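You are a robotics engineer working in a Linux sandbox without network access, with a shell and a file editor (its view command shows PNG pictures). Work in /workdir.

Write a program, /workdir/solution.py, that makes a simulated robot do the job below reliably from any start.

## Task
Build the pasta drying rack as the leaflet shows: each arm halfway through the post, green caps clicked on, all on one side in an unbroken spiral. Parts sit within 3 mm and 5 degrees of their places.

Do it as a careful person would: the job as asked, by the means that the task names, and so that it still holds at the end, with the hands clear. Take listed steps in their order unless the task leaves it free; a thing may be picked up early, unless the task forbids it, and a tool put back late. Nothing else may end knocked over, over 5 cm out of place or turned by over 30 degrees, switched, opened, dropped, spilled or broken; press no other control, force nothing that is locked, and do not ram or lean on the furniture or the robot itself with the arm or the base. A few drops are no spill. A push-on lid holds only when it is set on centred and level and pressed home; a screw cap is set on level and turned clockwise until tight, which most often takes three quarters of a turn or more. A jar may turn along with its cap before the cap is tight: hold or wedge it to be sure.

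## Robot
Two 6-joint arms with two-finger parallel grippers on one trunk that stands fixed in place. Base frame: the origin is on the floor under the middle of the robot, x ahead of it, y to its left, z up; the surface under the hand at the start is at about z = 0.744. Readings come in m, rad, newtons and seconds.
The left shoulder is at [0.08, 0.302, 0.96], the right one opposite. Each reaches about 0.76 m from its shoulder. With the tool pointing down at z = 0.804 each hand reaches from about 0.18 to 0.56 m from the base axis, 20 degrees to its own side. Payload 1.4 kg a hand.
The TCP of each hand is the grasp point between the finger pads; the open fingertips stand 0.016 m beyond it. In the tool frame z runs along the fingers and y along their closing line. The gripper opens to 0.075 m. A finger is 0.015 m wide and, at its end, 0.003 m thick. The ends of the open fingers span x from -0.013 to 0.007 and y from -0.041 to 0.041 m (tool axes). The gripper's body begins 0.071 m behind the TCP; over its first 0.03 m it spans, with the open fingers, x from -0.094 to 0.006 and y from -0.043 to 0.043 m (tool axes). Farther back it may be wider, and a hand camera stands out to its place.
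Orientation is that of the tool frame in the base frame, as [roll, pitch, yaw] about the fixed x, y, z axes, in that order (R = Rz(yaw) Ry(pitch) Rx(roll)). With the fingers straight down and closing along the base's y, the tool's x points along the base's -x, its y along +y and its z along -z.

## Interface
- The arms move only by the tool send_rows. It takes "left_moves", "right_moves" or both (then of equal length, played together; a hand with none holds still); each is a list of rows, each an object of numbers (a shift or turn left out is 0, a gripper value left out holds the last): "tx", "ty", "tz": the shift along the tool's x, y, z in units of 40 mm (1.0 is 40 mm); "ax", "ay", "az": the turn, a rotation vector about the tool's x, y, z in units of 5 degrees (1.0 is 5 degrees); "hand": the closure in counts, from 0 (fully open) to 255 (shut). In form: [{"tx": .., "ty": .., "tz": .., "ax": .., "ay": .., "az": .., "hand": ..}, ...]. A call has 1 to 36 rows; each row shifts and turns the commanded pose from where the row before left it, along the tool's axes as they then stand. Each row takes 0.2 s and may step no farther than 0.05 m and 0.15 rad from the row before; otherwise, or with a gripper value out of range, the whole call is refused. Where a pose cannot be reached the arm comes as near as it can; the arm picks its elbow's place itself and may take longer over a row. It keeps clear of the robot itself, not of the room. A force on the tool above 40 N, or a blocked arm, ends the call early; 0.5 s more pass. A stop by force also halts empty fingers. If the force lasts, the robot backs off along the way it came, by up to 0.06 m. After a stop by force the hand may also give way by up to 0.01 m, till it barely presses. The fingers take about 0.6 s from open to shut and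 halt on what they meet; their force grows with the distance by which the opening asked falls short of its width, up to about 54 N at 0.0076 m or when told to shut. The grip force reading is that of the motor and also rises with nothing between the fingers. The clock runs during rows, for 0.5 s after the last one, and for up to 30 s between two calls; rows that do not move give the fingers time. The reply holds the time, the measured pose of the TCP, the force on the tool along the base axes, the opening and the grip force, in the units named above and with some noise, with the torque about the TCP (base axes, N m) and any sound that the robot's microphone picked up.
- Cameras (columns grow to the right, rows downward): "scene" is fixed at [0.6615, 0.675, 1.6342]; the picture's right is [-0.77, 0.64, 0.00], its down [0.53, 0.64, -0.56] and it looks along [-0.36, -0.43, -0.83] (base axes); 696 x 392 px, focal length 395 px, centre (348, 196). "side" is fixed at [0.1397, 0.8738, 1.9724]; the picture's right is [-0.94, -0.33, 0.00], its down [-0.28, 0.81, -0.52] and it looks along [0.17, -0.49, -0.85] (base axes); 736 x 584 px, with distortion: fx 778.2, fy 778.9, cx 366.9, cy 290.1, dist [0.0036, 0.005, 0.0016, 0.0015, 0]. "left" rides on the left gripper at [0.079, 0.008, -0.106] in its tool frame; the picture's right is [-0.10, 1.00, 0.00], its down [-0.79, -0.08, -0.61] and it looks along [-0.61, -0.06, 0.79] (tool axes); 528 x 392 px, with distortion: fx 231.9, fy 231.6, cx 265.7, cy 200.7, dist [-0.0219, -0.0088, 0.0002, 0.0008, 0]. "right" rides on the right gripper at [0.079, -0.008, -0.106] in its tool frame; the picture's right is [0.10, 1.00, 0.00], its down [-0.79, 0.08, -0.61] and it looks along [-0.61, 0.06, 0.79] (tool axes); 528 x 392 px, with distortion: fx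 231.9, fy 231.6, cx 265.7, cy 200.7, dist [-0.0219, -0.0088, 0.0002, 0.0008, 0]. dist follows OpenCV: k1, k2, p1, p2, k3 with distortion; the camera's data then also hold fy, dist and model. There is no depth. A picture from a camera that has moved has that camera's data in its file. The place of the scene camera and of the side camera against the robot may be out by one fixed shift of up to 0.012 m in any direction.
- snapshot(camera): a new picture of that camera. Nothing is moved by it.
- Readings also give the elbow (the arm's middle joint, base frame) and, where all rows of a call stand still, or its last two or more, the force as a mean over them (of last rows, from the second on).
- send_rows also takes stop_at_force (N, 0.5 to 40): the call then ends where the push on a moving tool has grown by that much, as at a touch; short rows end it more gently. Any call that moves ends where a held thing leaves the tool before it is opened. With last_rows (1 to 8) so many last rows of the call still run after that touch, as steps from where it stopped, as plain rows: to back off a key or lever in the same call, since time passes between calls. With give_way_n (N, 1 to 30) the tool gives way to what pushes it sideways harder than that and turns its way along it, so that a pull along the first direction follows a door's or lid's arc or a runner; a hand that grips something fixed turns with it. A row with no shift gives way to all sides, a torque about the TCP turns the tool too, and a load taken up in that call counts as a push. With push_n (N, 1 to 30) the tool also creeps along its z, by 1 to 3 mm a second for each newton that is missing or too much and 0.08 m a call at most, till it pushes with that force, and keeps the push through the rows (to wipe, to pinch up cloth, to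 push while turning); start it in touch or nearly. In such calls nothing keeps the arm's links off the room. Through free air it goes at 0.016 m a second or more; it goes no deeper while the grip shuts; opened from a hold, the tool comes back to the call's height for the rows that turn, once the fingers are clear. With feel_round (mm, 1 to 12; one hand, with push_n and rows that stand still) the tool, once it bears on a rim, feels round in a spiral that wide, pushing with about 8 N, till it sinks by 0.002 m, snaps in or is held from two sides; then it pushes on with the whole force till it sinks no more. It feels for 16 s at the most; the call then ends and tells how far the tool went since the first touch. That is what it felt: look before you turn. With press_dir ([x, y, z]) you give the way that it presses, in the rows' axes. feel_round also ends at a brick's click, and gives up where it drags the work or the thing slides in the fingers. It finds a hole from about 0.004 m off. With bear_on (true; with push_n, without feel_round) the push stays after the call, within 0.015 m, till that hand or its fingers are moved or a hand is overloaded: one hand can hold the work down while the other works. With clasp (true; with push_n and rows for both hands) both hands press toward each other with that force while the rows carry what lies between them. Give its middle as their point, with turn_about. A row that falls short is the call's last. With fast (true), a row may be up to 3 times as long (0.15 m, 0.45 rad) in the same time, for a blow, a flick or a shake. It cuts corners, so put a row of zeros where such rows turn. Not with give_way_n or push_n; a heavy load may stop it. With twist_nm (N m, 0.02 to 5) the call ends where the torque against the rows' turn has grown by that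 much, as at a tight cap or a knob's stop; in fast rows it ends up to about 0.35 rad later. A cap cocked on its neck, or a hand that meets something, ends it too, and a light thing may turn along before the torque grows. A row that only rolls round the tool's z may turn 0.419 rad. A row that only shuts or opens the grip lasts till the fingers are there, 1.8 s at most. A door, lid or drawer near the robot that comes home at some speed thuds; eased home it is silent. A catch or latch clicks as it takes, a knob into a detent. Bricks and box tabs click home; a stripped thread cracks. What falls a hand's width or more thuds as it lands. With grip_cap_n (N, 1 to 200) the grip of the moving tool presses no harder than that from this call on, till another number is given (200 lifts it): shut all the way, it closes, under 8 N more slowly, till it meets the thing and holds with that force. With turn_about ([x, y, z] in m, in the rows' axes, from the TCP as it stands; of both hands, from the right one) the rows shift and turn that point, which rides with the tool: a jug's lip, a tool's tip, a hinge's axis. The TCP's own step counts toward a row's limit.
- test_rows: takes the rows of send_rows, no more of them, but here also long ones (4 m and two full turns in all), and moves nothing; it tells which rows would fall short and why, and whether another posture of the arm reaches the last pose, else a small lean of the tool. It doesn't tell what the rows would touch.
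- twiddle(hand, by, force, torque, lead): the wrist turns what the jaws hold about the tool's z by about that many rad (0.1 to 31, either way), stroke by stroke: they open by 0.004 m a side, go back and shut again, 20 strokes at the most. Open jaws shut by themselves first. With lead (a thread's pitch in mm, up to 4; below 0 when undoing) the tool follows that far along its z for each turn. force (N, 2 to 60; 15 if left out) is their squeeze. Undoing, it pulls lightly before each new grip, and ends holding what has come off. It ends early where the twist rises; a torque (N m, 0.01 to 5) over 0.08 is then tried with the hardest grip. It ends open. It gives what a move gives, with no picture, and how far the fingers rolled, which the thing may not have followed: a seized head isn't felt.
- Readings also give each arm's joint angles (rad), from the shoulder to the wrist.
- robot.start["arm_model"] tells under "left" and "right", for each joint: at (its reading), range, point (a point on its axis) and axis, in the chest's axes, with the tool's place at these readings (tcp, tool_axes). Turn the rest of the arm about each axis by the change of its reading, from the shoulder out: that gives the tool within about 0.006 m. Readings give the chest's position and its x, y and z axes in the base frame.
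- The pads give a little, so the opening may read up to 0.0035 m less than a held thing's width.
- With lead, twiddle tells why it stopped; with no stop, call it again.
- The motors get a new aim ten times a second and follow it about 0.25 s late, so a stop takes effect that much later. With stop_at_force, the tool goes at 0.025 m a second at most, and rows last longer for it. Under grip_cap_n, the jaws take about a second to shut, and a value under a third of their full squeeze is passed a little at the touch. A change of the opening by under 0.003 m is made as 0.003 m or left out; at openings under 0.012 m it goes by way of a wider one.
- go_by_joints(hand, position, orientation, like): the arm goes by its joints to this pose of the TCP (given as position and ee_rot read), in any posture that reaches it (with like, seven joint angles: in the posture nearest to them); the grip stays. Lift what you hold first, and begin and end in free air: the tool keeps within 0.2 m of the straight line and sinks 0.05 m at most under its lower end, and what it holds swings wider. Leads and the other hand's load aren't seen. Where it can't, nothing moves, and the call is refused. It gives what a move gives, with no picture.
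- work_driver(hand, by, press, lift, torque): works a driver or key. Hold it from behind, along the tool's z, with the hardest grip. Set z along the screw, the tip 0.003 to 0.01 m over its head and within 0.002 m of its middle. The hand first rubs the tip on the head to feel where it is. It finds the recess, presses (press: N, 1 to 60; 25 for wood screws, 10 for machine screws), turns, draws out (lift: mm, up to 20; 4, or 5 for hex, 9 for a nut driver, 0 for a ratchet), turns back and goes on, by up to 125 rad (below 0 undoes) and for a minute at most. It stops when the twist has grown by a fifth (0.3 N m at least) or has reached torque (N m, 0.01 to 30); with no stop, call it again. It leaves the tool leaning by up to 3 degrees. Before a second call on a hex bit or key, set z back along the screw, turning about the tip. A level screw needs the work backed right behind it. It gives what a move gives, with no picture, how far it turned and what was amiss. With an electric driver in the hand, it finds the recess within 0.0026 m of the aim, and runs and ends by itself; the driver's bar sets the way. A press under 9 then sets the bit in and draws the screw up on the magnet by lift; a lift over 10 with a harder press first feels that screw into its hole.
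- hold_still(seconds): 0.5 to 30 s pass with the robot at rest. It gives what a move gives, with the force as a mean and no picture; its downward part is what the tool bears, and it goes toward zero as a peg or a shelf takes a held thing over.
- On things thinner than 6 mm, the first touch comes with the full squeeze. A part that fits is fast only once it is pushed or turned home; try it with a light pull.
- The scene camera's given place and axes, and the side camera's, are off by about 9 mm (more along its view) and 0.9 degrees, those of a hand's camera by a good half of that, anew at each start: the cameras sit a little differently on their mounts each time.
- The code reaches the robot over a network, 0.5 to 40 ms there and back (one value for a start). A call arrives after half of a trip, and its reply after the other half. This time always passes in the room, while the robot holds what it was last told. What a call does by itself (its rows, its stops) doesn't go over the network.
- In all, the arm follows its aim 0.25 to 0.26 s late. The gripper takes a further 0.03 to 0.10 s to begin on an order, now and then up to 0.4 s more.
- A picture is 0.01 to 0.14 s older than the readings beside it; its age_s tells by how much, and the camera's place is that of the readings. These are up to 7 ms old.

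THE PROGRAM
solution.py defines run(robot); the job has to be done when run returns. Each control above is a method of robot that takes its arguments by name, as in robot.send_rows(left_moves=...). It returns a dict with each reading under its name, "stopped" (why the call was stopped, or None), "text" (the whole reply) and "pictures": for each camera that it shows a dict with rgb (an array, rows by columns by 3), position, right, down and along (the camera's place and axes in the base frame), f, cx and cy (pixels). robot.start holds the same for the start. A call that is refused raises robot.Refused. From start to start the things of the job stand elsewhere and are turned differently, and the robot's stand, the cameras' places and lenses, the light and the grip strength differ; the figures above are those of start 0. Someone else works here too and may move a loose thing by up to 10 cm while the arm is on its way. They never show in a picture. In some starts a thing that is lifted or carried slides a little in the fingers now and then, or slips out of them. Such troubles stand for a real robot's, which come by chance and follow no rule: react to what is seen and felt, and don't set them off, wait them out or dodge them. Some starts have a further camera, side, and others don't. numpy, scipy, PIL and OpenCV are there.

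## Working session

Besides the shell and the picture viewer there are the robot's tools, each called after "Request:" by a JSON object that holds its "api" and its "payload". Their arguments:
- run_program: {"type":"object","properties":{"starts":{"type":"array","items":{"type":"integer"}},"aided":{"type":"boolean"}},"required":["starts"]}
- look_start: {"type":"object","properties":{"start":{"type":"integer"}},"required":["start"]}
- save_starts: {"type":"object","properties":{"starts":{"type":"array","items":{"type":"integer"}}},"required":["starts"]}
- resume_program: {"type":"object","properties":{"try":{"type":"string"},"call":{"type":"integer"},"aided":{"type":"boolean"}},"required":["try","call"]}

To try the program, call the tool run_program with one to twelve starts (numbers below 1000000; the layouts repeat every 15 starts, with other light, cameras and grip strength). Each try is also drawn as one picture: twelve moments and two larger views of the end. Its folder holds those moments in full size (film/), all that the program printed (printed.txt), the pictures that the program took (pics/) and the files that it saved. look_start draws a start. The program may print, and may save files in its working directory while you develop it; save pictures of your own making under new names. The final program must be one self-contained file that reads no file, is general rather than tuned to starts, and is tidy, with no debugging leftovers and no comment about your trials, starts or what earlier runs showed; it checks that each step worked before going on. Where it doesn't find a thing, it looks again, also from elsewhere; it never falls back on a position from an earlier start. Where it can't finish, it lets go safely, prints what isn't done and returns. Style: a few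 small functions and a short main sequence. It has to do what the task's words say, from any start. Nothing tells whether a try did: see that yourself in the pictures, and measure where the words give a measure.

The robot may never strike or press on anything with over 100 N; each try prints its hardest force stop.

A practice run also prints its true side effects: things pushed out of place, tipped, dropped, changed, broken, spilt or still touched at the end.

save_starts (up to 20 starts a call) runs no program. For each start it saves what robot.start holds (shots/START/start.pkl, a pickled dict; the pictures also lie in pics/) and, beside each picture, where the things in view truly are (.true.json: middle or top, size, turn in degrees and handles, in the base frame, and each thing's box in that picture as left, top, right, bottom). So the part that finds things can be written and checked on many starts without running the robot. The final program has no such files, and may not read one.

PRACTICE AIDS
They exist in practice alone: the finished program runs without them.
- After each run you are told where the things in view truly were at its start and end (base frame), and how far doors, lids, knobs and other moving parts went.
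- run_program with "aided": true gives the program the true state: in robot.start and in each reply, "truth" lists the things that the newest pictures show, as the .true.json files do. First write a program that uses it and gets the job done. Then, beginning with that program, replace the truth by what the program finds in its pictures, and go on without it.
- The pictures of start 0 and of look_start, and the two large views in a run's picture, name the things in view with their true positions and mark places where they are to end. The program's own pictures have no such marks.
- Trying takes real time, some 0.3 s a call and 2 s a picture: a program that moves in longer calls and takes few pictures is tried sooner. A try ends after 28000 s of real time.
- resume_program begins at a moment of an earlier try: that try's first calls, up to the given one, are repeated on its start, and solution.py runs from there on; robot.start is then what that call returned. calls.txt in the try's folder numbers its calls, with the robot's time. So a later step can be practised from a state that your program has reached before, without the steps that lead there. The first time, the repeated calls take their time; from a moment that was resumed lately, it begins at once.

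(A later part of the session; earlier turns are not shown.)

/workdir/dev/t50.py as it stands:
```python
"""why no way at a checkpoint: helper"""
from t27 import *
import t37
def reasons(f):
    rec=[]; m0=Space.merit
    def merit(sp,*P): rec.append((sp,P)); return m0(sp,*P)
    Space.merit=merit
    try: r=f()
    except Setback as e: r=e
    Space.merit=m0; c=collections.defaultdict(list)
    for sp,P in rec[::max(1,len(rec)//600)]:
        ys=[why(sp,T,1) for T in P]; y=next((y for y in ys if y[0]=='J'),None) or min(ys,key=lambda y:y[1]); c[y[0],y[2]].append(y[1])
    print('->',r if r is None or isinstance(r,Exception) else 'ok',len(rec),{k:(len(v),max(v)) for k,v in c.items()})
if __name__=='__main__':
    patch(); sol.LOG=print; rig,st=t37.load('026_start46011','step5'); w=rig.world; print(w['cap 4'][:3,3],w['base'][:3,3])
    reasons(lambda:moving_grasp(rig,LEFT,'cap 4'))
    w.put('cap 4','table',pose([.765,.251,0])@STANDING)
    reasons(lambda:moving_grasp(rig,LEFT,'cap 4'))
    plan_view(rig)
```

```bash
cd /workdir && cat src/i_handling.py src/j_post.py
```

```text
# ---------------------------------------------------------------- taking and letting go

OPENING, POST_OPENING = 0.044, 0.068
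OTHER = {LEFT: RIGHT, RIGHT: LEFT}


def opening(name):
    return POST_OPENING if name == "post" else OPENING


def best_of(options, merit, what, enough=0.02):
    """The option with the most merit beyond its cost; options come as (cost, option)."""
    best, best_value = None, -np.inf
    for cost, option in sorted(options, key=lambda pair: pair[0]):
        if enough - cost <= best_value:
            break
        value = min(merit(option), enough)
        if value > 0.003 and value - cost > best_value:
            best, best_value = option, value - cost
            note = round(value / MM), round(cost / MM)  # DEV
    if best is None:
        raise NoWay("no way to " + what)
    LOG('  best', what, note)  # DEV
    return best


def best_roll(space, poses, what, wished=lambda roll: ROOMY):
    """The roll of a round thing, in degrees, that makes the tool poses which depend on it easiest."""
    def merit(roll):
        now = space.merit(*poses(roll))
        return now > 0 and min(now, max(wished(roll), 0.006))

    rolls = [(-0.004 * leeway(space.limb.angles(poses(roll)[0])), roll) for roll in range(0, 360, 10)]
    return best_of(rolls, merit, what)


def rod_grasp(along, pitch, roll, pinch=PINCH / 2):
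    """A tool pose, in a rod's frame, that pinches it so far along it, leaning toward its far end."""
    return pose(along * MM * Z, roll * DEG * Z) @ pose(turn=pitch * DEG * Y) @ pose(-pinch)


def from_the_top(T):
    """The roll, in degrees, with which a grasp comes down on a rod that has this pose."""
    return heading(-T[2, :2]) / DEG


def holding(world, hand, name, grasp):
    """The world as it would be with this thing in the hand."""
    world = world.copy()
    world.put(name, hand, inv(grasp))
    return world


def tool_for(world, hand, name, wanted):
    """The tool pose that gives the thing in the hand the wanted pose."""
    return wanted @ inv(world[name]) @ world[hand]


def later_space(rig, hand, world, width=OPENING):
    """The room for the open hand, leaving aside its load and the other arm, which will make way."""
    return rig.space(hand, world=world, width=width, without=[*world.parts(hand), *world.bodies(OTHER[hand] + " foot")])


def picking_merit(space, T):
    return space.merit(raised(T, 0.008), backed(T), raised(T))


def take_hold(rig, hand, name, grasp):
    """Shuts the fingers on a thing, looking on the way whether it is still in its place."""
    world, planned = rig.world, rig.world[name] @ grasp
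    rig.grip(hand, opening(name))
    for moved in (2, 1):
        rig.travel(hand, backed(world[name] @ grasp))
        rig.check(hand, [name], moved, if_in_view=True)
        if norm(offset(planned, world[name] @ grasp)[:3]) > 0.02:
            raise Setback(name + " has moved")
        if norm(offset(world[hand], backed(world[name] @ grasp))[:3]) < 0.012:
            break
    rig.glide(hand, backed(world[name] @ grasp, 0.025), speed=0.05)
    rig.check(hand, [name], 0.5, if_in_view=True)
    rig.glide(hand, world[name] @ grasp, speed=0.05)
    rig.settle(hand, world[name] @ grasp, world[name] @ grasp, (2, 1, 1.5))
    if not EMPTY < rig.grip(hand, 0) < (2 * (POST_RADIUS if name == "post" else CAP_RADIUS) + 2) * MM:
        raise Setback(f"the {hand} fingers did not get hold of {name}")


def centre_in_fingers(world, hand, name):
    """Takes in that the pads hold a round thing squarely and midway between them."""
    world.attach(name, hand)
    world.loosen(name, spread((0.7, 2, 0.7), (2, 1, 2)), about=world[hand] @ pose(PINCH))
    held = inv(world[hand]) @ world[name]
    axis = held[:3, 2]
    pinched = held[:3, 3] + axis * ((PINCH - held[:3, 3]) @ axis)
    squared = pose(pinched * [1, 0, 1], np.cross(axis, unit(axis * [1, 0, 1]))) @ pose(-pinched)
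    world.constrain(name, hand, world[hand] @ squared @ held, spread((99, 0.3, 99), (0.3, 99, 99)),
                    world[hand] @ pose(pinched, np.arctan2(axis[0], axis[2]) * Y))


def pick(rig, hand, name, grasp):
    """Takes a thing off the table or its rest."""
    park(rig, OTHER[hand])
    take_hold(rig, hand, name, grasp)
    rig.world.frames[name].seat, rig.taken_from[name] = None, rig.world[name]
    centre_in_fingers(rig.world, hand, name)
    withdraw(rig, hand, raised(rig.world[hand]))


def bring(rig, hand, wanted):
    """Carries the held thing to a pose, and makes up for any slip in the fingers that shows there."""
    world, name = rig.world, rig.held(hand)
    for _ in range(2):
        rig.travel(hand, tool_for(world, hand, name, wanted))
        rig.check(hand, [name], 3.5)
        if norm(offset(world[hand], tool_for(world, hand, name, wanted)) / spread(15, 7)) < 1:
            return


def withdraw(rig, hand, T):
    rig.limbs[hand].refuge = T
    rig.glide(hand, T)


def let_go(rig, hand):
    """Eases any push, opens the fingers and draws them back."""
    world, limb, name = rig.world, rig.limbs[hand], rig.held(hand)
    if limb.push[1].any() or not limb.aim_known:
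        rig.glide(hand, world[hand], push=TOUCHING)
    if name:
        rig.release(name)
    rig.grip(hand, POST_OPENING if limb.width > 0.03 else OPENING)
    withdraw(rig, hand, backed(world[hand]))


def feel_in(rig, hand, camera, target, entry, tip, depth, force):
    """Dabs the held thing at an opening until it goes in; there its frame tip meets the target's frame entry."""
    world, name = rig.world, rig.held(hand)
    for attempt in range(12):
        aside = 0.7 * np.sqrt(max(attempt - 2, 0)) * np.array([np.cos(2.4 * attempt), np.sin(2.4 * attempt), 0])

        def tool(deep, twist=0):
            place = pose((aside + deep * Z) * MM, twist * DEG * Z)
            return tool_for(world, hand, name, world[target] @ entry @ place @ inv(tip))

        rig.limbs[hand].refuge = tool(-25)
        rig.glide(hand, tool(-5))
        rig.check(camera, [name, target], 1.5 if attempt else 0.5)
        if rig.settle(hand, tool(-3), world[target] @ entry, (0.8, 0.8, 2)) > 6:
            break
        before = offset(world[target] @ entry, world[name] @ tip)  # DEV
        rig.glide(hand, tool(3), push=TOUCHING)
        touch = offset(world[target] @ entry, world[name] @ tip)  # DEV
        push = (world[name] @ tip)[:3, 3], force * (world[target] @ entry)[:3, 2]
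        rig.glide(hand, tool(3, 3), tool((3 + depth) / 2, -3), tool(depth), push=push)
        blind = offset(world[target] @ entry, world[name] @ tip)  # DEV
        rig.check(camera, [name, target], 3)
        reached = offset(world[target] @ entry, world[name] @ tip)
        LOG('   dab', before[:3] / MM, touch[:3] / MM, blind[:3] / MM, reached / spread(1, 1))  # DEV
        if reached[2] > 3.5 * MM and norm(reached[:2]) < 6 * MM:
            return
    raise Setback(f"{name} and {target} did not go together")


def meetings(rig, grasps):
    """Tool poses for both hands, with their costs, in which they have these grasps of one rod in front of the chest."""
    def tools(hand, place):
        poses = [place @ pose(turn=roll * DEG * Z) @ grasps[hand] for roll in range(0, 360, 15)]
        return [(-0.006 * slack, T) for T in poses if (slack := leeway(rig.limbs[hand].angles(T))) > 0.1]

    middle = pose(-(grasps[LEFT][2, 3] + grasps[RIGHT][2, 3]) / 2 * Z)
    for x, z, slope in itertools.product((0.38, 0.33), (0.97, 1.05, 1.13), (0, -35, 35, -70, 70)):
        place = pose([x, 0, z], (slope + 90 * np.sign(grasps[RIGHT][2, 3] - grasps[LEFT][2, 3])) * DEG * X) @ middle
        for (left_cost, left), (right_cost, right) in itertools.product(tools(LEFT, place), tools(RIGHT, place)):
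            yield 0.01 * (z - x) + 5e-5 * abs(slope) + left_cost + right_cost, {LEFT: left, RIGHT: right}


def hand_over(rig, giver, *grasps, later_merit=lambda grasp: ROOMY):
    """Passes a rod from one hand to the other, which takes it with one of these grasps, from whichever side suits."""
    world, name, taker = rig.world, rig.held(giver), OTHER[giver]
    held = inv(world[name]) @ world[giver]
    spaces = {hand: later_space(rig, hand, world, opening(name)) for hand in HANDS}

    def merit(option):
        poses = {hand: (T, backed(T)) for hand, T in option[1].items()}
        left, right = (Group(spaces[hand].swept(*poses[hand])) for hand in HANDS)
        apart = left.gap(right, ROOMY) - 0.015
        each = (spaces[hand].merit(*poses[hand]) for hand in HANDS)
        return apart > 0 and min(apart, loaded.merit(poses[giver][0]) / 2, *each)

    def taking_grasp():
        def rolled(roll):
            return pose(turn=roll * DEG * Z) @ grasp

        return rolled(best_roll(rig.space(taker, width=opening(name)),
                                lambda roll: (world[name] @ rolled(roll), backed(world[name] @ rolled(roll))),
                                "take over " + name, wished=lambda roll: later_merit(rolled(roll))))

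    park(rig, taker)
    loaded = rig.space(giver)
    options = [(cost, (grasp, tools)) for grasp in grasps for cost, tools in meetings(rig, {giver: held, taker: grasp})]
    grasp, tools = best_of(options, merit, "hand over " + name, 0.018)
    rig.travel(giver, tools[giver])
    rig.check(giver, [name], 3)
    rig.grip(taker, opening(name))
    rig.travel(taker, backed(world[name] @ taking_grasp()))
    rig.check(taker, [name], 2, if_in_view=True)
    take_hold(rig, taker, name, taking_grasp())
    centre_in_fingers(world, taker, name)
    let_go(rig, giver)
    park(rig, giver)


def resting(world, hand, tilt):
    """A stance on the table for the held thing, tilted by so many degrees, in which the fingers close level."""
    name = world.on(hand)[0]
    stance = pose(turn=tilt * DEG * Y) @ pose(turn=(np.pi / 2 - heading((inv(world[name]) @ world[hand])[:3, 1])) * Z)
    return raised(stance, -apply(stance, world.frames[name].shape.points)[:, 2].min())


def bare_places(rig, name, stance, near, barred=False):
    """Poses, with their costs, in which a thing can rest on a bare part of the table near a point."""
    world = rig.world
    busy = grown(footprint(world.bodies("table").values()) | ~rig.terrain.bare, 0.025) | barred
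    spots = GRID[::4, ::4][~busy[::4, ::4]]
    places = [(0.03 * norm(spot - near), world["table"] @ pose([*spot, 0], turn * DEG * Z) @ stance)
              for spot in spots[np.argsort(norm(spots - near, axis=1))[:300]] for turn in range(0, 360, 15)]
    return [(cost, T) for cost, T in places if not busy[cells(apply(T, world.frames[name].shape.points))].any()]


def put_down(rig, hand, places):
    """Sets the held thing down in the best of these places."""
    world, limb, name = rig.world, rig.limbs[hand], rig.held(hand)
    space, grasp = rig.space(hand, width=opening(name), without=[name]), inv(world[name]) @ world[hand]
    places = [(cost + 0.002 * np.abs(limb.angles(place @ grasp)[4:]).sum(), place) for cost, place in places]
    place = best_of(places, lambda place: picking_merit(space, place @ grasp), "put down " + name, 0.007)
    bring(rig, hand, raised(place))
    rig.glide(hand, tool_for(world, hand, name, raised(place, 0.008)))
    rig.glide(hand, tool_for(world, hand, name, raised(place, -0.003)), speed=0.02, push=TOUCHING)
    rests = inv(world["table"]) @ place
    rests[:2, 3] = world[name][:2, 3]
    world.put(name, "table", rests)
    let_go(rig, hand)
    rig.check(hand, [name], 4)


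def put_back(rig, hand):
    """Returns the held thing to where it was taken from, or else lays it near there."""
    name = rig.held(hand)
    place = rig.taken_from[name]
    park(rig, OTHER[hand])
    rig.doubtful.add(name)
    try:
        put_down(rig, hand, [(0, place @ pose(turn=roll * DEG * Z)) for roll in range(0, 360, 15)])
    except NoWay:
        rig.fallen.add(name)
        put_down(rig, hand, [option for tilt in (90, -90) for option in
                             bare_places(rig, name, resting(rig.world, hand, tilt), place[:2, 3], racks_ground(rig))])
# ---------------------------------------------------------------- the post

POST_PINCH = np.array([-0.004, 0, -0.001])
TENON_TIP = pose(-TENON_LENGTH * MM * Z, np.pi * X)
PLAY_IN_SOCKET = spread((0.4, 0.4, 0.5), (0.8, 0.8, 2))
RACK_RADIUS = np.sqrt(2) * BASE_HALF * MM
HANDY_SPOT, HANDY_HEADING = np.array([0.48, 0.01]), 78 * DEG


def hole(k):
    """The pose that arm k is to have in the post's frame."""
    return pose(HOLE_HEIGHTS[k] * MM * Z, HOLE_TURNS[k] * Z) @ LYING


def hole_heading(post, k):
    return heading((post @ hole(k))[:3, 2])


def over_socket(quarter, gap=-TENON_LENGTH):
    return pose((TENON_LENGTH + gap) * MM * Z, quarter * np.pi / 2 * Z)


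def stand_post(world, quarter):
    """Takes in that the post stands in the base; of its two like sides, the one to the left is to have the caps."""
    quarter += 2 * (not -35 * DEG < hole_heading(world["base"] @ over_socket(quarter), 0) < 145 * DEG)
    world.put("post", "base", over_socket(quarter), PLAY_IN_SOCKET)
    world.seat("post", "base", over_socket(quarter), PLAY_IN_SOCKET)


def find_post_in_socket(world, picture):
    """A post that left the hand may have dropped into its socket."""
    trial = world.copy()
    stand_post(trial, 0)
    if shown(trial, picture, ["post"], fit(trial, picture, ["base", "post"])) > 0.8:
        world.become(trial)


def holes_shown(world, picture, roll):
    """How clearly the post's holes show where it would have them if it were rolled by so many degrees."""
    post, camera = world["post"] @ pose(turn=roll * DEG * Z), world[picture.camera]
    mouths = np.array([post @ hole(k) @ pose(turn=end * X) @ pose((POST_RADIUS + 0.5) * MM * Z)
                       for k in range(6) for end in (0, np.pi)])
    points, eye = mouths[:, :3, 3], camera[:3, 3]
    pixels = np.array([picture.project(apply(inv(camera), points + step * post[:3, 2])) for step in (0, -0.012, 0.012)])
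    facing = np.sum(unit(eye - points) * mouths[:, :3, 2], axis=1) > 0.5
    seen = facing & picture.holds(pixels[0]) & ~world.hidden(eye, points)
    middle, *beside = sample(picture.light, pixels)
    contrast = (norm(beside - middle, axis=2) / norm(beside, axis=2)).min(0)
    return np.sum(np.minimum(contrast, 0.5)[seen] - 0.2)


def roll_post_to_its_holes(world, picture):
    """The outline hardly tells how the post is rolled; the dark mouths of its holes do."""
    seated = "post" in world.on("base")
    scores = {roll: holes_shown(world, picture, roll) - 0.15 * (roll % 90 > 0)
              for roll in range(0, 180, 90 if seated else 5)}
    roll = max(scores, key=scores.get)
    LOG('   holes', roll, round(scores[roll], 2), round(scores[0], 2), round(scores[90], 2))  # DEV
    if scores[roll] > max(scores[0], 0) + 0.3:
        if seated:
            stand_post(world, round(heading(world.frames["post"].local[:3, 0]) / (np.pi / 2)) + 1)
        else:
            world.relabel("post", pose(turn=roll * DEG * Z))
            world.loosen("post", spread(0, 5 * Z))


def seating_poses(world, grasp, quarter):
    over, home = (world["base"] @ over_socket(quarter, gap) @ grasp for gap in (25, -TENON_LENGTH))
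    return over, home, backed(home)


def handy_quarters(rig):
    """The ways round in which the post can stand in its socket and leave room for threading the first arm."""
    merits = [np.clip(first_arm_merit(rig, quarter), 0, 0.02) for quarter in (0, 1)]
    LOG('  quarters', np.array(merits) / MM)  # DEV
    return [quarter for quarter in range(4) if merits[quarter % 2] == max(merits)]


def seating_merit(rig, quarters, hand, grasp):
    room = later_space(rig, hand, holding(rig.world, hand, "post", grasp), POST_OPENING)
    return max(room.merit(*seating_poses(rig.world, grasp, quarter)) for quarter in quarters)


def take_post(rig, quarters):
    """Takes the post, if it can be done with a grasp that can also seat it."""
    world, spaces = rig.world, {hand: rig.space(hand, width=POST_OPENING) for hand in HANDS}

    def merit_now(option):
        return picking_merit(spaces[option[0]], world["post"] @ option[1])

    def merit(option):
        return merit_now(option) > 0 and min(merit_now(option), seating_merit(rig, quarters, *option) - 0.004)

    options = [((abs(along - 140) + abs(pitch - 95) + 50 * (hand == RIGHT)) * 1e-4,
                (hand, rod_grasp(along, pitch, from_the_top(world["post"]), POST_PINCH)))
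               for hand in HANDS for along in (100, 115, 130, 145, 160) for pitch in range(45, 121, 5)]
    world.loosen("post", spread(0, 3 * Z))
    try:
        hand, grasp = best_of(options, merit, "take the post", 0.012)
    except NoWay:
        hand, grasp = best_of(options, merit_now, "take the post", 0.012)
    pick(rig, hand, "post", grasp)


def seat_post(rig, hand, quarters):
    world, room, watcher = rig.world, later_space(rig, hand, rig.world, POST_OPENING), OTHER[hand]
    grasp = inv(world["post"]) @ world[hand]
    headings = {quarter: hole_heading(world["base"] @ over_socket(quarter), 0) for quarter in quarters}
    options = [(0.005 * abs(wrap(headings[quarter] - HANDY_HEADING, np.pi)), quarter) for quarter in quarters]
    quarter = best_of(options, lambda option: room.merit(*seating_poses(world, grasp, option)), "seat the post", 0.025)

    def tool(gap):
        return tool_for(world, hand, "post", world["base"] @ over_socket(quarter, gap))

    bring(rig, hand, raised(world["base"] @ over_socket(quarter, 0), 0.025))
    eyes, way = [], rig.space(hand).swept(*seating_poses(world, inv(world["post"]) @ world[hand], quarter))
    for gap in (10, 6):
        eyes = [rig.look_from(watcher, "post", [TENON_TIP[:3, 3]], pitches=(22, 35, 50), earlier=eyes, reserved=way)]
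        rig.check(watcher, ["base", "post"], 0.3)
        rig.glide(hand, tool(gap))
    feel_in(rig, hand, watcher, "base", over_socket(quarter, 0) @ TENON_TIP, TENON_TIP, depth=3, force=2.5)
    for force in (10, 18, 25):
        for share in (0, 1, 0):
            rig.glide(hand, tool(-TENON_LENGTH), speed=0.04, push=(apply(world[hand], POST_PINCH), -share * force * Z))
        rig.check(watcher, ["base", "post"])
        LOG('post miss', offset(world["base"] @ over_socket(quarter), world["post"]) / spread(1, 1))  # DEV
        if offset(world["base"], world["post"])[2] < 0.0035:
            stand_post(world, quarter)
            return let_go(rig, hand)
    raise Setback("the post did not go home")


def mount_post(rig):
    """Seats the post; a hand that cannot do so with the grasp that it has passes it to the other."""
    world, quarters = rig.world, handy_quarters(rig)
    if "post" in world.on("table"):
        take_post(rig, quarters)
    for _ in range(3):
        hand = world.frames["post"].parent
        if hand in HANDS:
            grasp = inv(world["post"]) @ world[hand]
            if seating_merit(rig, quarters, hand, grasp) > 0.004:
                seat_post(rig, hand, quarters)
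            else:
                hand_over(rig, hand, rod_grasp(*((125, 92) if grasp[2, 3] > 0.18 else (240, 115)), 0, POST_PINCH),
                          later_merit=functools.partial(seating_merit, rig, quarters, OTHER[hand]))
    if "post" not in world.on("base"):
        raise Setback("the post is not in the base")
    for hand in HANDS:
        rig.check(hand, ["base", "post"], if_in_view=True)
    park(rig, RIGHT)


def work_spot(rig):
    """The nearest place between the arms where the rack has room to turn."""
    world = rig.world
    others = [body for name, body in world.bodies("table").items() if name not in CAPS + ["post"] + world.parts("base")]
    room = distance_to(footprint(others) | (rig.terrain.height > 0.025)) - RACK_RADIUS
    cost = np.maximum(norm(GRID - HANDY_SPOT, axis=2), 0.04) + 0.3 * norm(GRID - world["base"][:2, 3], axis=2)
    cost += 8 * np.maximum(0.012 - room, 0) + 8 * np.maximum(0.115 - rig.terrain.inland, 0)
    LOG('spot', GRID.reshape(-1, 2)[cost.argmin()] / MM, round(room.flat[cost.argmin()] / MM), round(rig.terrain.inland.flat[cost.argmin()] / MM))  # DEV
    return GRID.reshape(-1, 2)[cost.argmin()]


def racks_ground(rig):
    """The cells that the base slides over, and those that the finished rack screens from the left arm."""
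    way = hull(footprint([(BASE, pose([*share * (rig.spot - rig.world["base"][:2, 3]), 0]) @ rig.world["base"])
                          for share in (0, 1)]))
    rays, rack = GRID - FOOT[LEFT][:2, 3], rig.spot - FOOT[LEFT][:2, 3]
    nearest = unit(rays) * np.clip(unit(rays) @ rack, 0, norm(rays, axis=2))[..., None]
    return grown(way, 0.025) | (norm(nearest - rack, axis=2) < 0.19)


def hold_post(rig, *shifts):
    """Grips the standing post low down, in a way that allows for these shifts."""
    world, space = rig.world, rig.space(LEFT, width=POST_OPENING)
    free = rig.space(LEFT, width=POST_OPENING, without=world.parts("base"))

    def merit(grasp):
        T = world["post"] @ grasp
        later = [free.merit(pose(shift) @ T, pose(shift) @ backed(T)) for shift in shifts]
        return min([space.merit(T, backed(T, 0.025), backed(T)), *later])

    facing = heading(apply(inv(world["post"]), FOOT[LEFT][:3, 3])) / DEG + 180
    grasps = [(along * 1e-4 + abs(aside) * 4e-5, rod_grasp(along, 90 + pitch, facing + aside, POST_PINCH))
              for along, pitch in ((45, 35), (60, 28), (80, 20), (100, 12)) for aside in range(-60, 61, 15)]
    take_hold(rig, LEFT, "post", best_of(grasps, merit, "hold the post", 0.014))


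def slide_rack(rig):
    """Slides the rack by its post to where both hands can work on it."""
    world = rig.world
    if norm(rig.spot - world["base"][:2, 3]) < 0.012:
        return
    hold_post(rig, np.r_[rig.spot - world["base"][:2, 3], 0])
    for _ in range(4):
        way, pinch = np.r_[rig.spot - world["base"][:2, 3], 0], apply(world[LEFT], POST_PINCH)
        LOG('slide', way / MM)  # DEV
        if norm(way) < 0.008:
            break
        try:
            rig.glide(LEFT, pose(way) @ world[LEFT], speed=0.06, push=(pinch, 8 * unit(way)))
            rig.glide(LEFT, world[LEFT], push=TOUCHING)
        finally:
            move_rack(world, apply(world[LEFT], POST_PINCH) - pinch, 0)
        rig.check(LEFT, ["post", "base"], 5)
    let_go(rig, LEFT)
    rig.check(LEFT, ["post", "base"], 2)


def move_rack(world, shift, turn):
    """Takes in that the rack has slid and turned on the table."""
    frame = world.frames["base"]
    frame.local, world.known = pose(shift * (X + Y)) @ frame.local @ pose(turn=turn * Z), {}
    return world
```

```bash
cd /workdir && cat src/l_caps.py; cat dev/t58.py; cat dev/t59.py; cat dev/e
```

```text
# ---------------------------------------------------------------- caps

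MOUTH = pose(-CAP_HALF * MM * Z, np.pi * X)
CAP_DEPTH = ARM_TIP + CAP_HALF - CAP_SEAT
PLAY_ON_ARM = spread((0.1, 0.1, 0.3), (0.3, 0.3, 1000))


def on_tip(depth, roll):
    return pose((ARM_TIP + CAP_HALF - depth) * MM * Z, roll * DEG * Z)


def capping_poses(arm_pose, grasp, roll):
    near, home = (arm_pose @ on_tip(depth, roll) @ grasp for depth in (-30, CAP_DEPTH))
    return near, home, backed(home)


def cap_grasps(world, cap, hand=LEFT):
    """Grasps of a loose cap, with their costs; one that is upside down is taken so that it can be tipped over."""
    at, axis = world[cap][:3, 3], world[cap][:3, 2]
    yaw = heading(at - FOOT[hand][:3, 3])
    asides, pitches, lift = (0, -25, 25, -50, 50, -75, 75), (110, 95, 80, 70, 60, 50, 44, 38), 0.001
    if axis[2] < -0.7:
        pitches = 128, 120, 56, 50, 44, 38
    elif axis[2] < 0.7:
        asides, pitches, lift = [wrap(heading(end * axis) - yaw) / DEG for end in (1, -1)], range(40, 131, 10), 0.002
    return [(abs(pitch - 70) * 1e-4 + abs(aside) * 4e-5,
             inv(world[cap]) @ tool_pose(at + lift * Z, yaw + aside * DEG, pitch * DEG) @ pose(-PINCH))
            for pitch in pitches for aside in asides]


def loose_caps(world):
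    return [cap for cap in CAPS if cap in world.on("table")]


def plan_cap(rig, arm):
    """The loose cap, and the grasp, that suit an arm best."""
    world, space = rig.world, later_space(rig, LEFT, rig.world)

    def merit(option):
        cap, grasp = option
        now = 2 * picking_merit(space, world[cap] @ grasp)
        later = (space.merit(*capping_poses(world[arm], grasp, roll)) for roll in range(0, 360, 15))
        return now > 0 and min(now, max(later) + 0.004)

    caps = at_hand(world, loose_caps(world))
    options = [(cost, (cap, grasp)) for cap in caps for cost, grasp in cap_grasps(world, cap)]
    return best_of(options, merit, "take a cap", 0.015)


def squeeze(rig, arm, force):
    """Both hands push toward each other along an arm."""
    tip, along = (rig.world[arm] @ TIP)[:3, 3], rig.world[arm][:3, 2]
    rig.follow({hand: [limb.wanted] * 3 for hand, limb in rig.limbs.items()},
               {hand: (tip, -SIDE[hand] * force * along) for hand in HANDS})


def press_cap(rig, arm):
    """Presses the cap in the left hand onto an arm, which the right hand holds against it, until it clicks."""
    world, cap, room = rig.world, rig.held(LEFT), later_space(rig, LEFT, rig.world)
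    grasp = inv(world[cap]) @ world[LEFT]
    roll = best_roll(room, functools.partial(capping_poses, world[arm], grasp), "put on " + cap)

    def tool(depth):
        return tool_for(world, LEFT, cap, world[arm] @ on_tip(depth, roll))

    rig.travel(LEFT, tool(-30))
    hold_end(rig, RIGHT, arm, HEAD)
    world.attach(arm, RIGHT)
    world.loosen(arm, spread(0.7, (0.4, 0.4, 0)))
    rig.check(LEFT, [cap], 3)
    rig.check(RIGHT, [])
    rig.glide(LEFT, tool(-12))
    CHECKPOINT(rig, f'cap{arm[-1]}_lined')  # DEV
    rig.clicked = False
    feel_in(rig, LEFT, LEFT, arm, on_tip(0, roll) @ MOUTH, MOUTH, depth=10, force=0.5)
    rig.glide(LEFT, tool(CAP_DEPTH), push=TOUCHING)
    before = {hand: world[hand][:3, 3] for hand in HANDS}
    for force in range(6, 43, 6):
        if not rig.clicked and all(norm(world[hand][:3, 3] - before[hand]) < 0.018 for hand in HANDS):
            squeeze(rig, arm, force)
            LOG('  squeeze', force, offset(world[arm], world[cap])[:3] / MM, rig.reply['left_ft_force'], rig.reply['right_ft_force'])  # DEV
    squeeze(rig, arm, 0)
    if not rig.clicked:
        raise Setback(cap + " did not click on")
    world.put(cap, arm, on_tip(CAP_DEPTH, 0))
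    world.seat(cap, arm, on_tip(CAP_DEPTH, 0), PLAY_ON_ARM)
    let_go(rig, LEFT)
    rig.check(LEFT, [cap], 3)
    centre_and_let_go(rig, RIGHT, arm, moved=2)


def mount_cap(rig, k):
    arm = rig.threaded[k]
    if not rig.world.on(arm):
        if not rig.held(LEFT):
            pick(rig, LEFT, *facing(rig, k, (70, 125), (107 if k % 3 else 87, 100), lambda: plan_cap(rig, arm)))
        press_cap(rig, arm)


# ---------------------------------------------------------------- bringing the caps to hand

CAP_PLACE, CAP_REACH = np.array([0.52, 0.36]), 0.65


def handy_ground(rig):
    return (norm(GRID - FOOT[LEFT][:2, 3], axis=2) < CAP_REACH) & ~racks_ground(rig)


def awkward_caps(rig):
    """The caps that are upside down, far out or in the rack's way, nearest first."""
    world, handy = rig.world, handy_ground(rig)
    caps = [cap for cap in loose_caps(world) if world[cap][2, 2] < -0.7 or not handy[cells(world[cap][:3, 3])]]
    return sorted(set(caps) - set(missing(world, caps)), key=lambda cap: norm(world[cap][:3, 3] - FOOT[LEFT][:3, 3]))


def moving_grasp(rig, hand, cap):
    """A grasp with which this hand can take a cap, if there is one."""
    space = later_space(rig, hand, rig.world)
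    with contextlib.suppress(NoWay):
        return best_of(cap_grasps(rig.world, cap, hand), lambda grasp: 2 * picking_merit(space, rig.world[cap] @ grasp),
                       "move " + cap, 0.015)
    return None


def cap_places(rig, hand, tilt):
    """Handy places for the held cap, tilted by so many degrees; the right hand leaves it on the base for the left."""
    world, cap, stance = rig.world, rig.held(hand), resting(rig.world, hand, tilt)
    if hand == LEFT:
        return bare_places(rig, cap, stance, CAP_PLACE, racks_ground(rig))
    side = max((X, Y, -X, -Y), key=lambda side: side @ world["base"][1, :3])
    return [(0, world["base"] @ pose(0.065 * side) @ T) for T in all_round(stance, 24)]


def set_cap_down(rig, hand):
    """Stands the held cap in a handy place or, if the grasp does not allow that, lays it there."""
    cap = rig.held(hand)
    for tilt in (0, 90, -90, 115, -115):
        with contextlib.suppress(NoWay):
            put_down(rig, hand, cap_places(rig, hand, tilt))
            break
    else:
        raise NoWay("no way to put down " + cap)
    if tilt:
        rig.lose(cap)
        look_again(rig)


def gather_caps(rig):
    """Sets awkward caps down in handy places; those that only the right hand can take go by way of the base."""
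    world = rig.world
    for cap in [*world.on(LEFT), *world.on(RIGHT), *awkward_caps(rig)]:
        for hand in (LEFT, RIGHT, LEFT):
            if cap in awkward_caps(rig) and not rig.held(hand) and (grasp := moving_grasp(rig, hand, cap)) is not None:
                pick(rig, hand, cap, grasp)
            if rig.held(hand) in CAPS:
                set_cap_down(rig, hand)


def way_to_go(rig):
    """For each cell, how far a cap has to slide from there, round what is in the way, to handy ground."""
    room = distance_to(footprint(body for name, body in rig.world.bodies("table").items() if name not in CAPS))
    free = (room > 0.014) & (rig.terrain.height < 0.02) & (rig.terrain.inland > 0.02)
    reached, way = handy_ground(rig) & free, 2 * np.maximum(0.032 - room, 0)
    for _ in range(40):
        way += 0.01 * ~reached
        reached = grown(reached, 0.012) & free
    return way


def rake(rig, cap):
    """Draws a cap nearer with the arm in the left hand, whose head slides on the table and serves as a hook."""
    world, arm, at, way = rig.world, rig.held(LEFT), rig.world[cap][:3, 3], way_to_go(rig)
    whole, sweeping, hand_alone = rig.space(LEFT), rig.space(LEFT, without=CAPS), rig.space(LEFT, without=[arm])

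    def beside(slant):
        return pose(at, (heading(at - FOOT[LEFT][:3, 3]) + slant * DEG) * Z)

    def pull(slant, angle, length):
        return beside(slant)[:3, :3] @ [-np.sin(angle * DEG), np.sign(slant) * np.cos(angle * DEG), 0] * length * MM

    def tool(slant, roll, shift):
        laid = pose(turn=-87.5 * DEG * Y) @ pose(0.102 * Z, roll * DEG * Z)
        return tool_for(world, LEFT, arm, pose(shift - pull(slant, 0, ARM_RADIUS + CAP_RADIUS)) @ beside(slant) @ laid)

    @functools.cache
    def starting_merit(slant, roll):
        start = tool(slant, roll, pull(slant, 0, -12) + 0.01 * Z)
        return whole.merit(start, raised(start))

    def merit(option):
        start = starting_merit(*option[:2])
        if start <= 0.003:
            return start
        end = raised(tool(*option), 0.01)
        return min(start, sweeping.merit(end, raised(end)), hand_alone.merit(end))

    options, slants = [], [*range(-85, -19, 5), *range(20, 86, 5)]
    for slant, angle, length in itertools.product(slants, (0, 20, 40, 55), (60, 40, 25)):
        track = way[cells(at + np.linspace(0, pull(slant, angle, length), 6))]
        if track[-1] < track[0] and track.max() < track[0] + 0.015:
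            options += [(0.2 * track[-1] + 3e-5 * abs(angle - 15), (slant, roll, pull(slant, angle, length)))
                        for roll in range(0, 360, 10)]
    slant, roll, shift = best_of(options, merit, "rake in " + cap, 0.008)
    LOG('rake', slant, roll, at[:2] // MM, shift[:2] // MM)  # DEV
    rig.travel(LEFT, raised(tool(slant, roll, pull(slant, 0, -12))))
    rig.check(LEFT, [arm, cap], 3, if_in_view=True)
    start, touch, end = (tool(slant, roll, step - 0.002 * Z) for step in (pull(slant, 0, -12), 0, shift))
    rig.glide(LEFT, raised(start, 0.027))
    rig.glide(LEFT, start, touch, end, pose(pull(slant, 20, -8)) @ end, speed=0.025, push=TOUCHING)
    withdraw(rig, LEFT, raised(world[LEFT]))
    MOCK_RAKE(rig, cap, shift)  # DEV
    for name in awkward_caps(rig):
        world.put(name, "table", NOWHERE)
    survey(rig, {name: AS_LAID_OUT[name] for name in loose_caps(world)})
    rig.doubtful -= set(CAPS)


def rake_any(rig):
    """Makes one stroke at a cap that the left hand cannot take; tells whether there was one to make."""
    for cap in awkward_caps(rig):
        if moving_grasp(rig, LEFT, cap) is None:
            with contextlib.suppress(NoWay):
                rake(rig, cap)
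                return True
    return False


def fetch_far_caps(rig, arm, k):
    """The arm that is meant for hole k first serves the left hand as a rake for caps beyond its reach."""
    gather_caps(rig)
    for _ in range(3):
        if any(moving_grasp(rig, LEFT, cap) is None for cap in awkward_caps(rig)):
            hand_over(rig, RIGHT, BY_THE_TIP[0])
            strokes = next(count for count in itertools.count() if count == 12 or not rake_any(rig))
            regrip_arm(rig, arm, k)
            gather_caps(rig)
            if not strokes:
                return
from t27 import *
import t37,view,glob
patch(); sol.TRACE=lambda *a:None
R=pickle.load(open('/workdir/tmp/thr.pkl','rb'))
def state(c):
    rig,st=t37.load(c['run'],'step4'); _,S=view.shots(c['run']); w=rig.world
    harness.wload(w,S[c['see'][0]]['world']); w.known={}
    for h in HANDS: rig.limbs[h].q=rig.limbs[h].angles(w[h])
    rig.limbs[RIGHT].width=.0186; rig.limbs[LEFT].width=2*abs(w.frames['left finger 1'].reading[1,3])
    arm,k=c['arm'],c['k']; roll=heading((inv(w['post']@hole(k))@w[arm])[:3,0])/DEG
    return rig,rig.space(RIGHT).swept(*threading_poses(w,arm,k,roll))
def polar(w,c,eye):
    r=eye-(w[c['arm']]@TIP)[:3,3]; return int(wrap(heading(r)-heading(w[c['arm']][:3,2]))/DEG),int(round(np.arcsin(unit(r)[2])/DEG)),int(norm(r)/MM)
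if __name__=='__main__':
  for run,k in [('029_start617',0),('027_start25',4),('027_start25',3),('026_start50008',3),('026_start42002',0),('027_start29',5),('027_start43',1)]:
    c=next(c for c in R if c['run']==run and c['k']==k); rig,way=state(c); w=rig.world; name=c['arm']; hand=LEFT
    points, space = apply(w[name], [TIP[:3, 3], 0.8 * TIP[:3, 3]]), rig.space(hand, reserved=way)
    others = w.copy(); others.put(hand + " foot", None, NOWHERE); others.frames[name].shape=None; ok=collections.defaultdict(set)
    for T in viewpoints(rig.limbs[hand], points.mean(0), w[name][:3, 2], (.18,.23,.3),(0,20,40,58,74), []):
        others.put(hand,None,T); cam=others['left camera']; x,y,z=apply(inv(cam),points).T
        if ((np.abs(x) < 0.95 * z) & (np.abs(y) < 0.72 * z)).all() and not others.hidden(cam[:3,3],points).any() and space.merit(T)>.012:
            r=cam[:3,3]-points.mean(0); ok[int(round(np.arcsin(unit(r)[2])/DEG))].add(polar(w,c,cam[:3,3])[0]//5*5)
    print(run,k,c['head'],np.round(c['post'],2)); [print('   el',e,sorted(v)) for e,v in sorted(ok.items())]
from t50 import *
patch(); sol.TRACE=lambda *a:None
for tag in ('step4','step5'):
  rig,st=t37.load('029_start620',tag); w=rig.world
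  cap=min(CAPS,key=lambda c:norm(w[c][:2,3]-[.71,.25])); print(tag,cap,w[cap][:3,3],awkward_caps(rig),rig.spot)
  for xy in ([.721,.26],[.708,.251],[.7,.25],[.69,.245],[.676,.242]):
    w.put(cap,'table',pose([*xy,0])@STANDING); sp=later_space(rig,LEFT,w)
    ms=sorted((picking_merit(sp,w[cap]@g) for _,g in cap_grasps(w,cap)),reverse=True)
    print(xy,cap in awkward_caps(rig),np.round(np.array(ms[:5])/MM,1))
#!/bin/bash
# edit script from stdin (kept in tmp/edit.py), then build
[ "$1" = again ] || { echo "import sys; sys.path.insert(0,'/workdir/dev')"; echo "from ed import *"; cat; } > /workdir/tmp/edit.py
rm -rf /workdir/tmp/src_bak; cp -r /workdir/src /workdir/tmp/src_bak
python3 /workdir/tmp/edit.py 2>&1 | tail -4 | cut -c1-300; [ ${PIPESTATUS[0]} = 0 ] || { cp /workdir/tmp/src_bak/* /workdir/src/; exit 1; }
python3 /workdir/dev/build.py && python3 -m py_compile /workdir/solution.py
```

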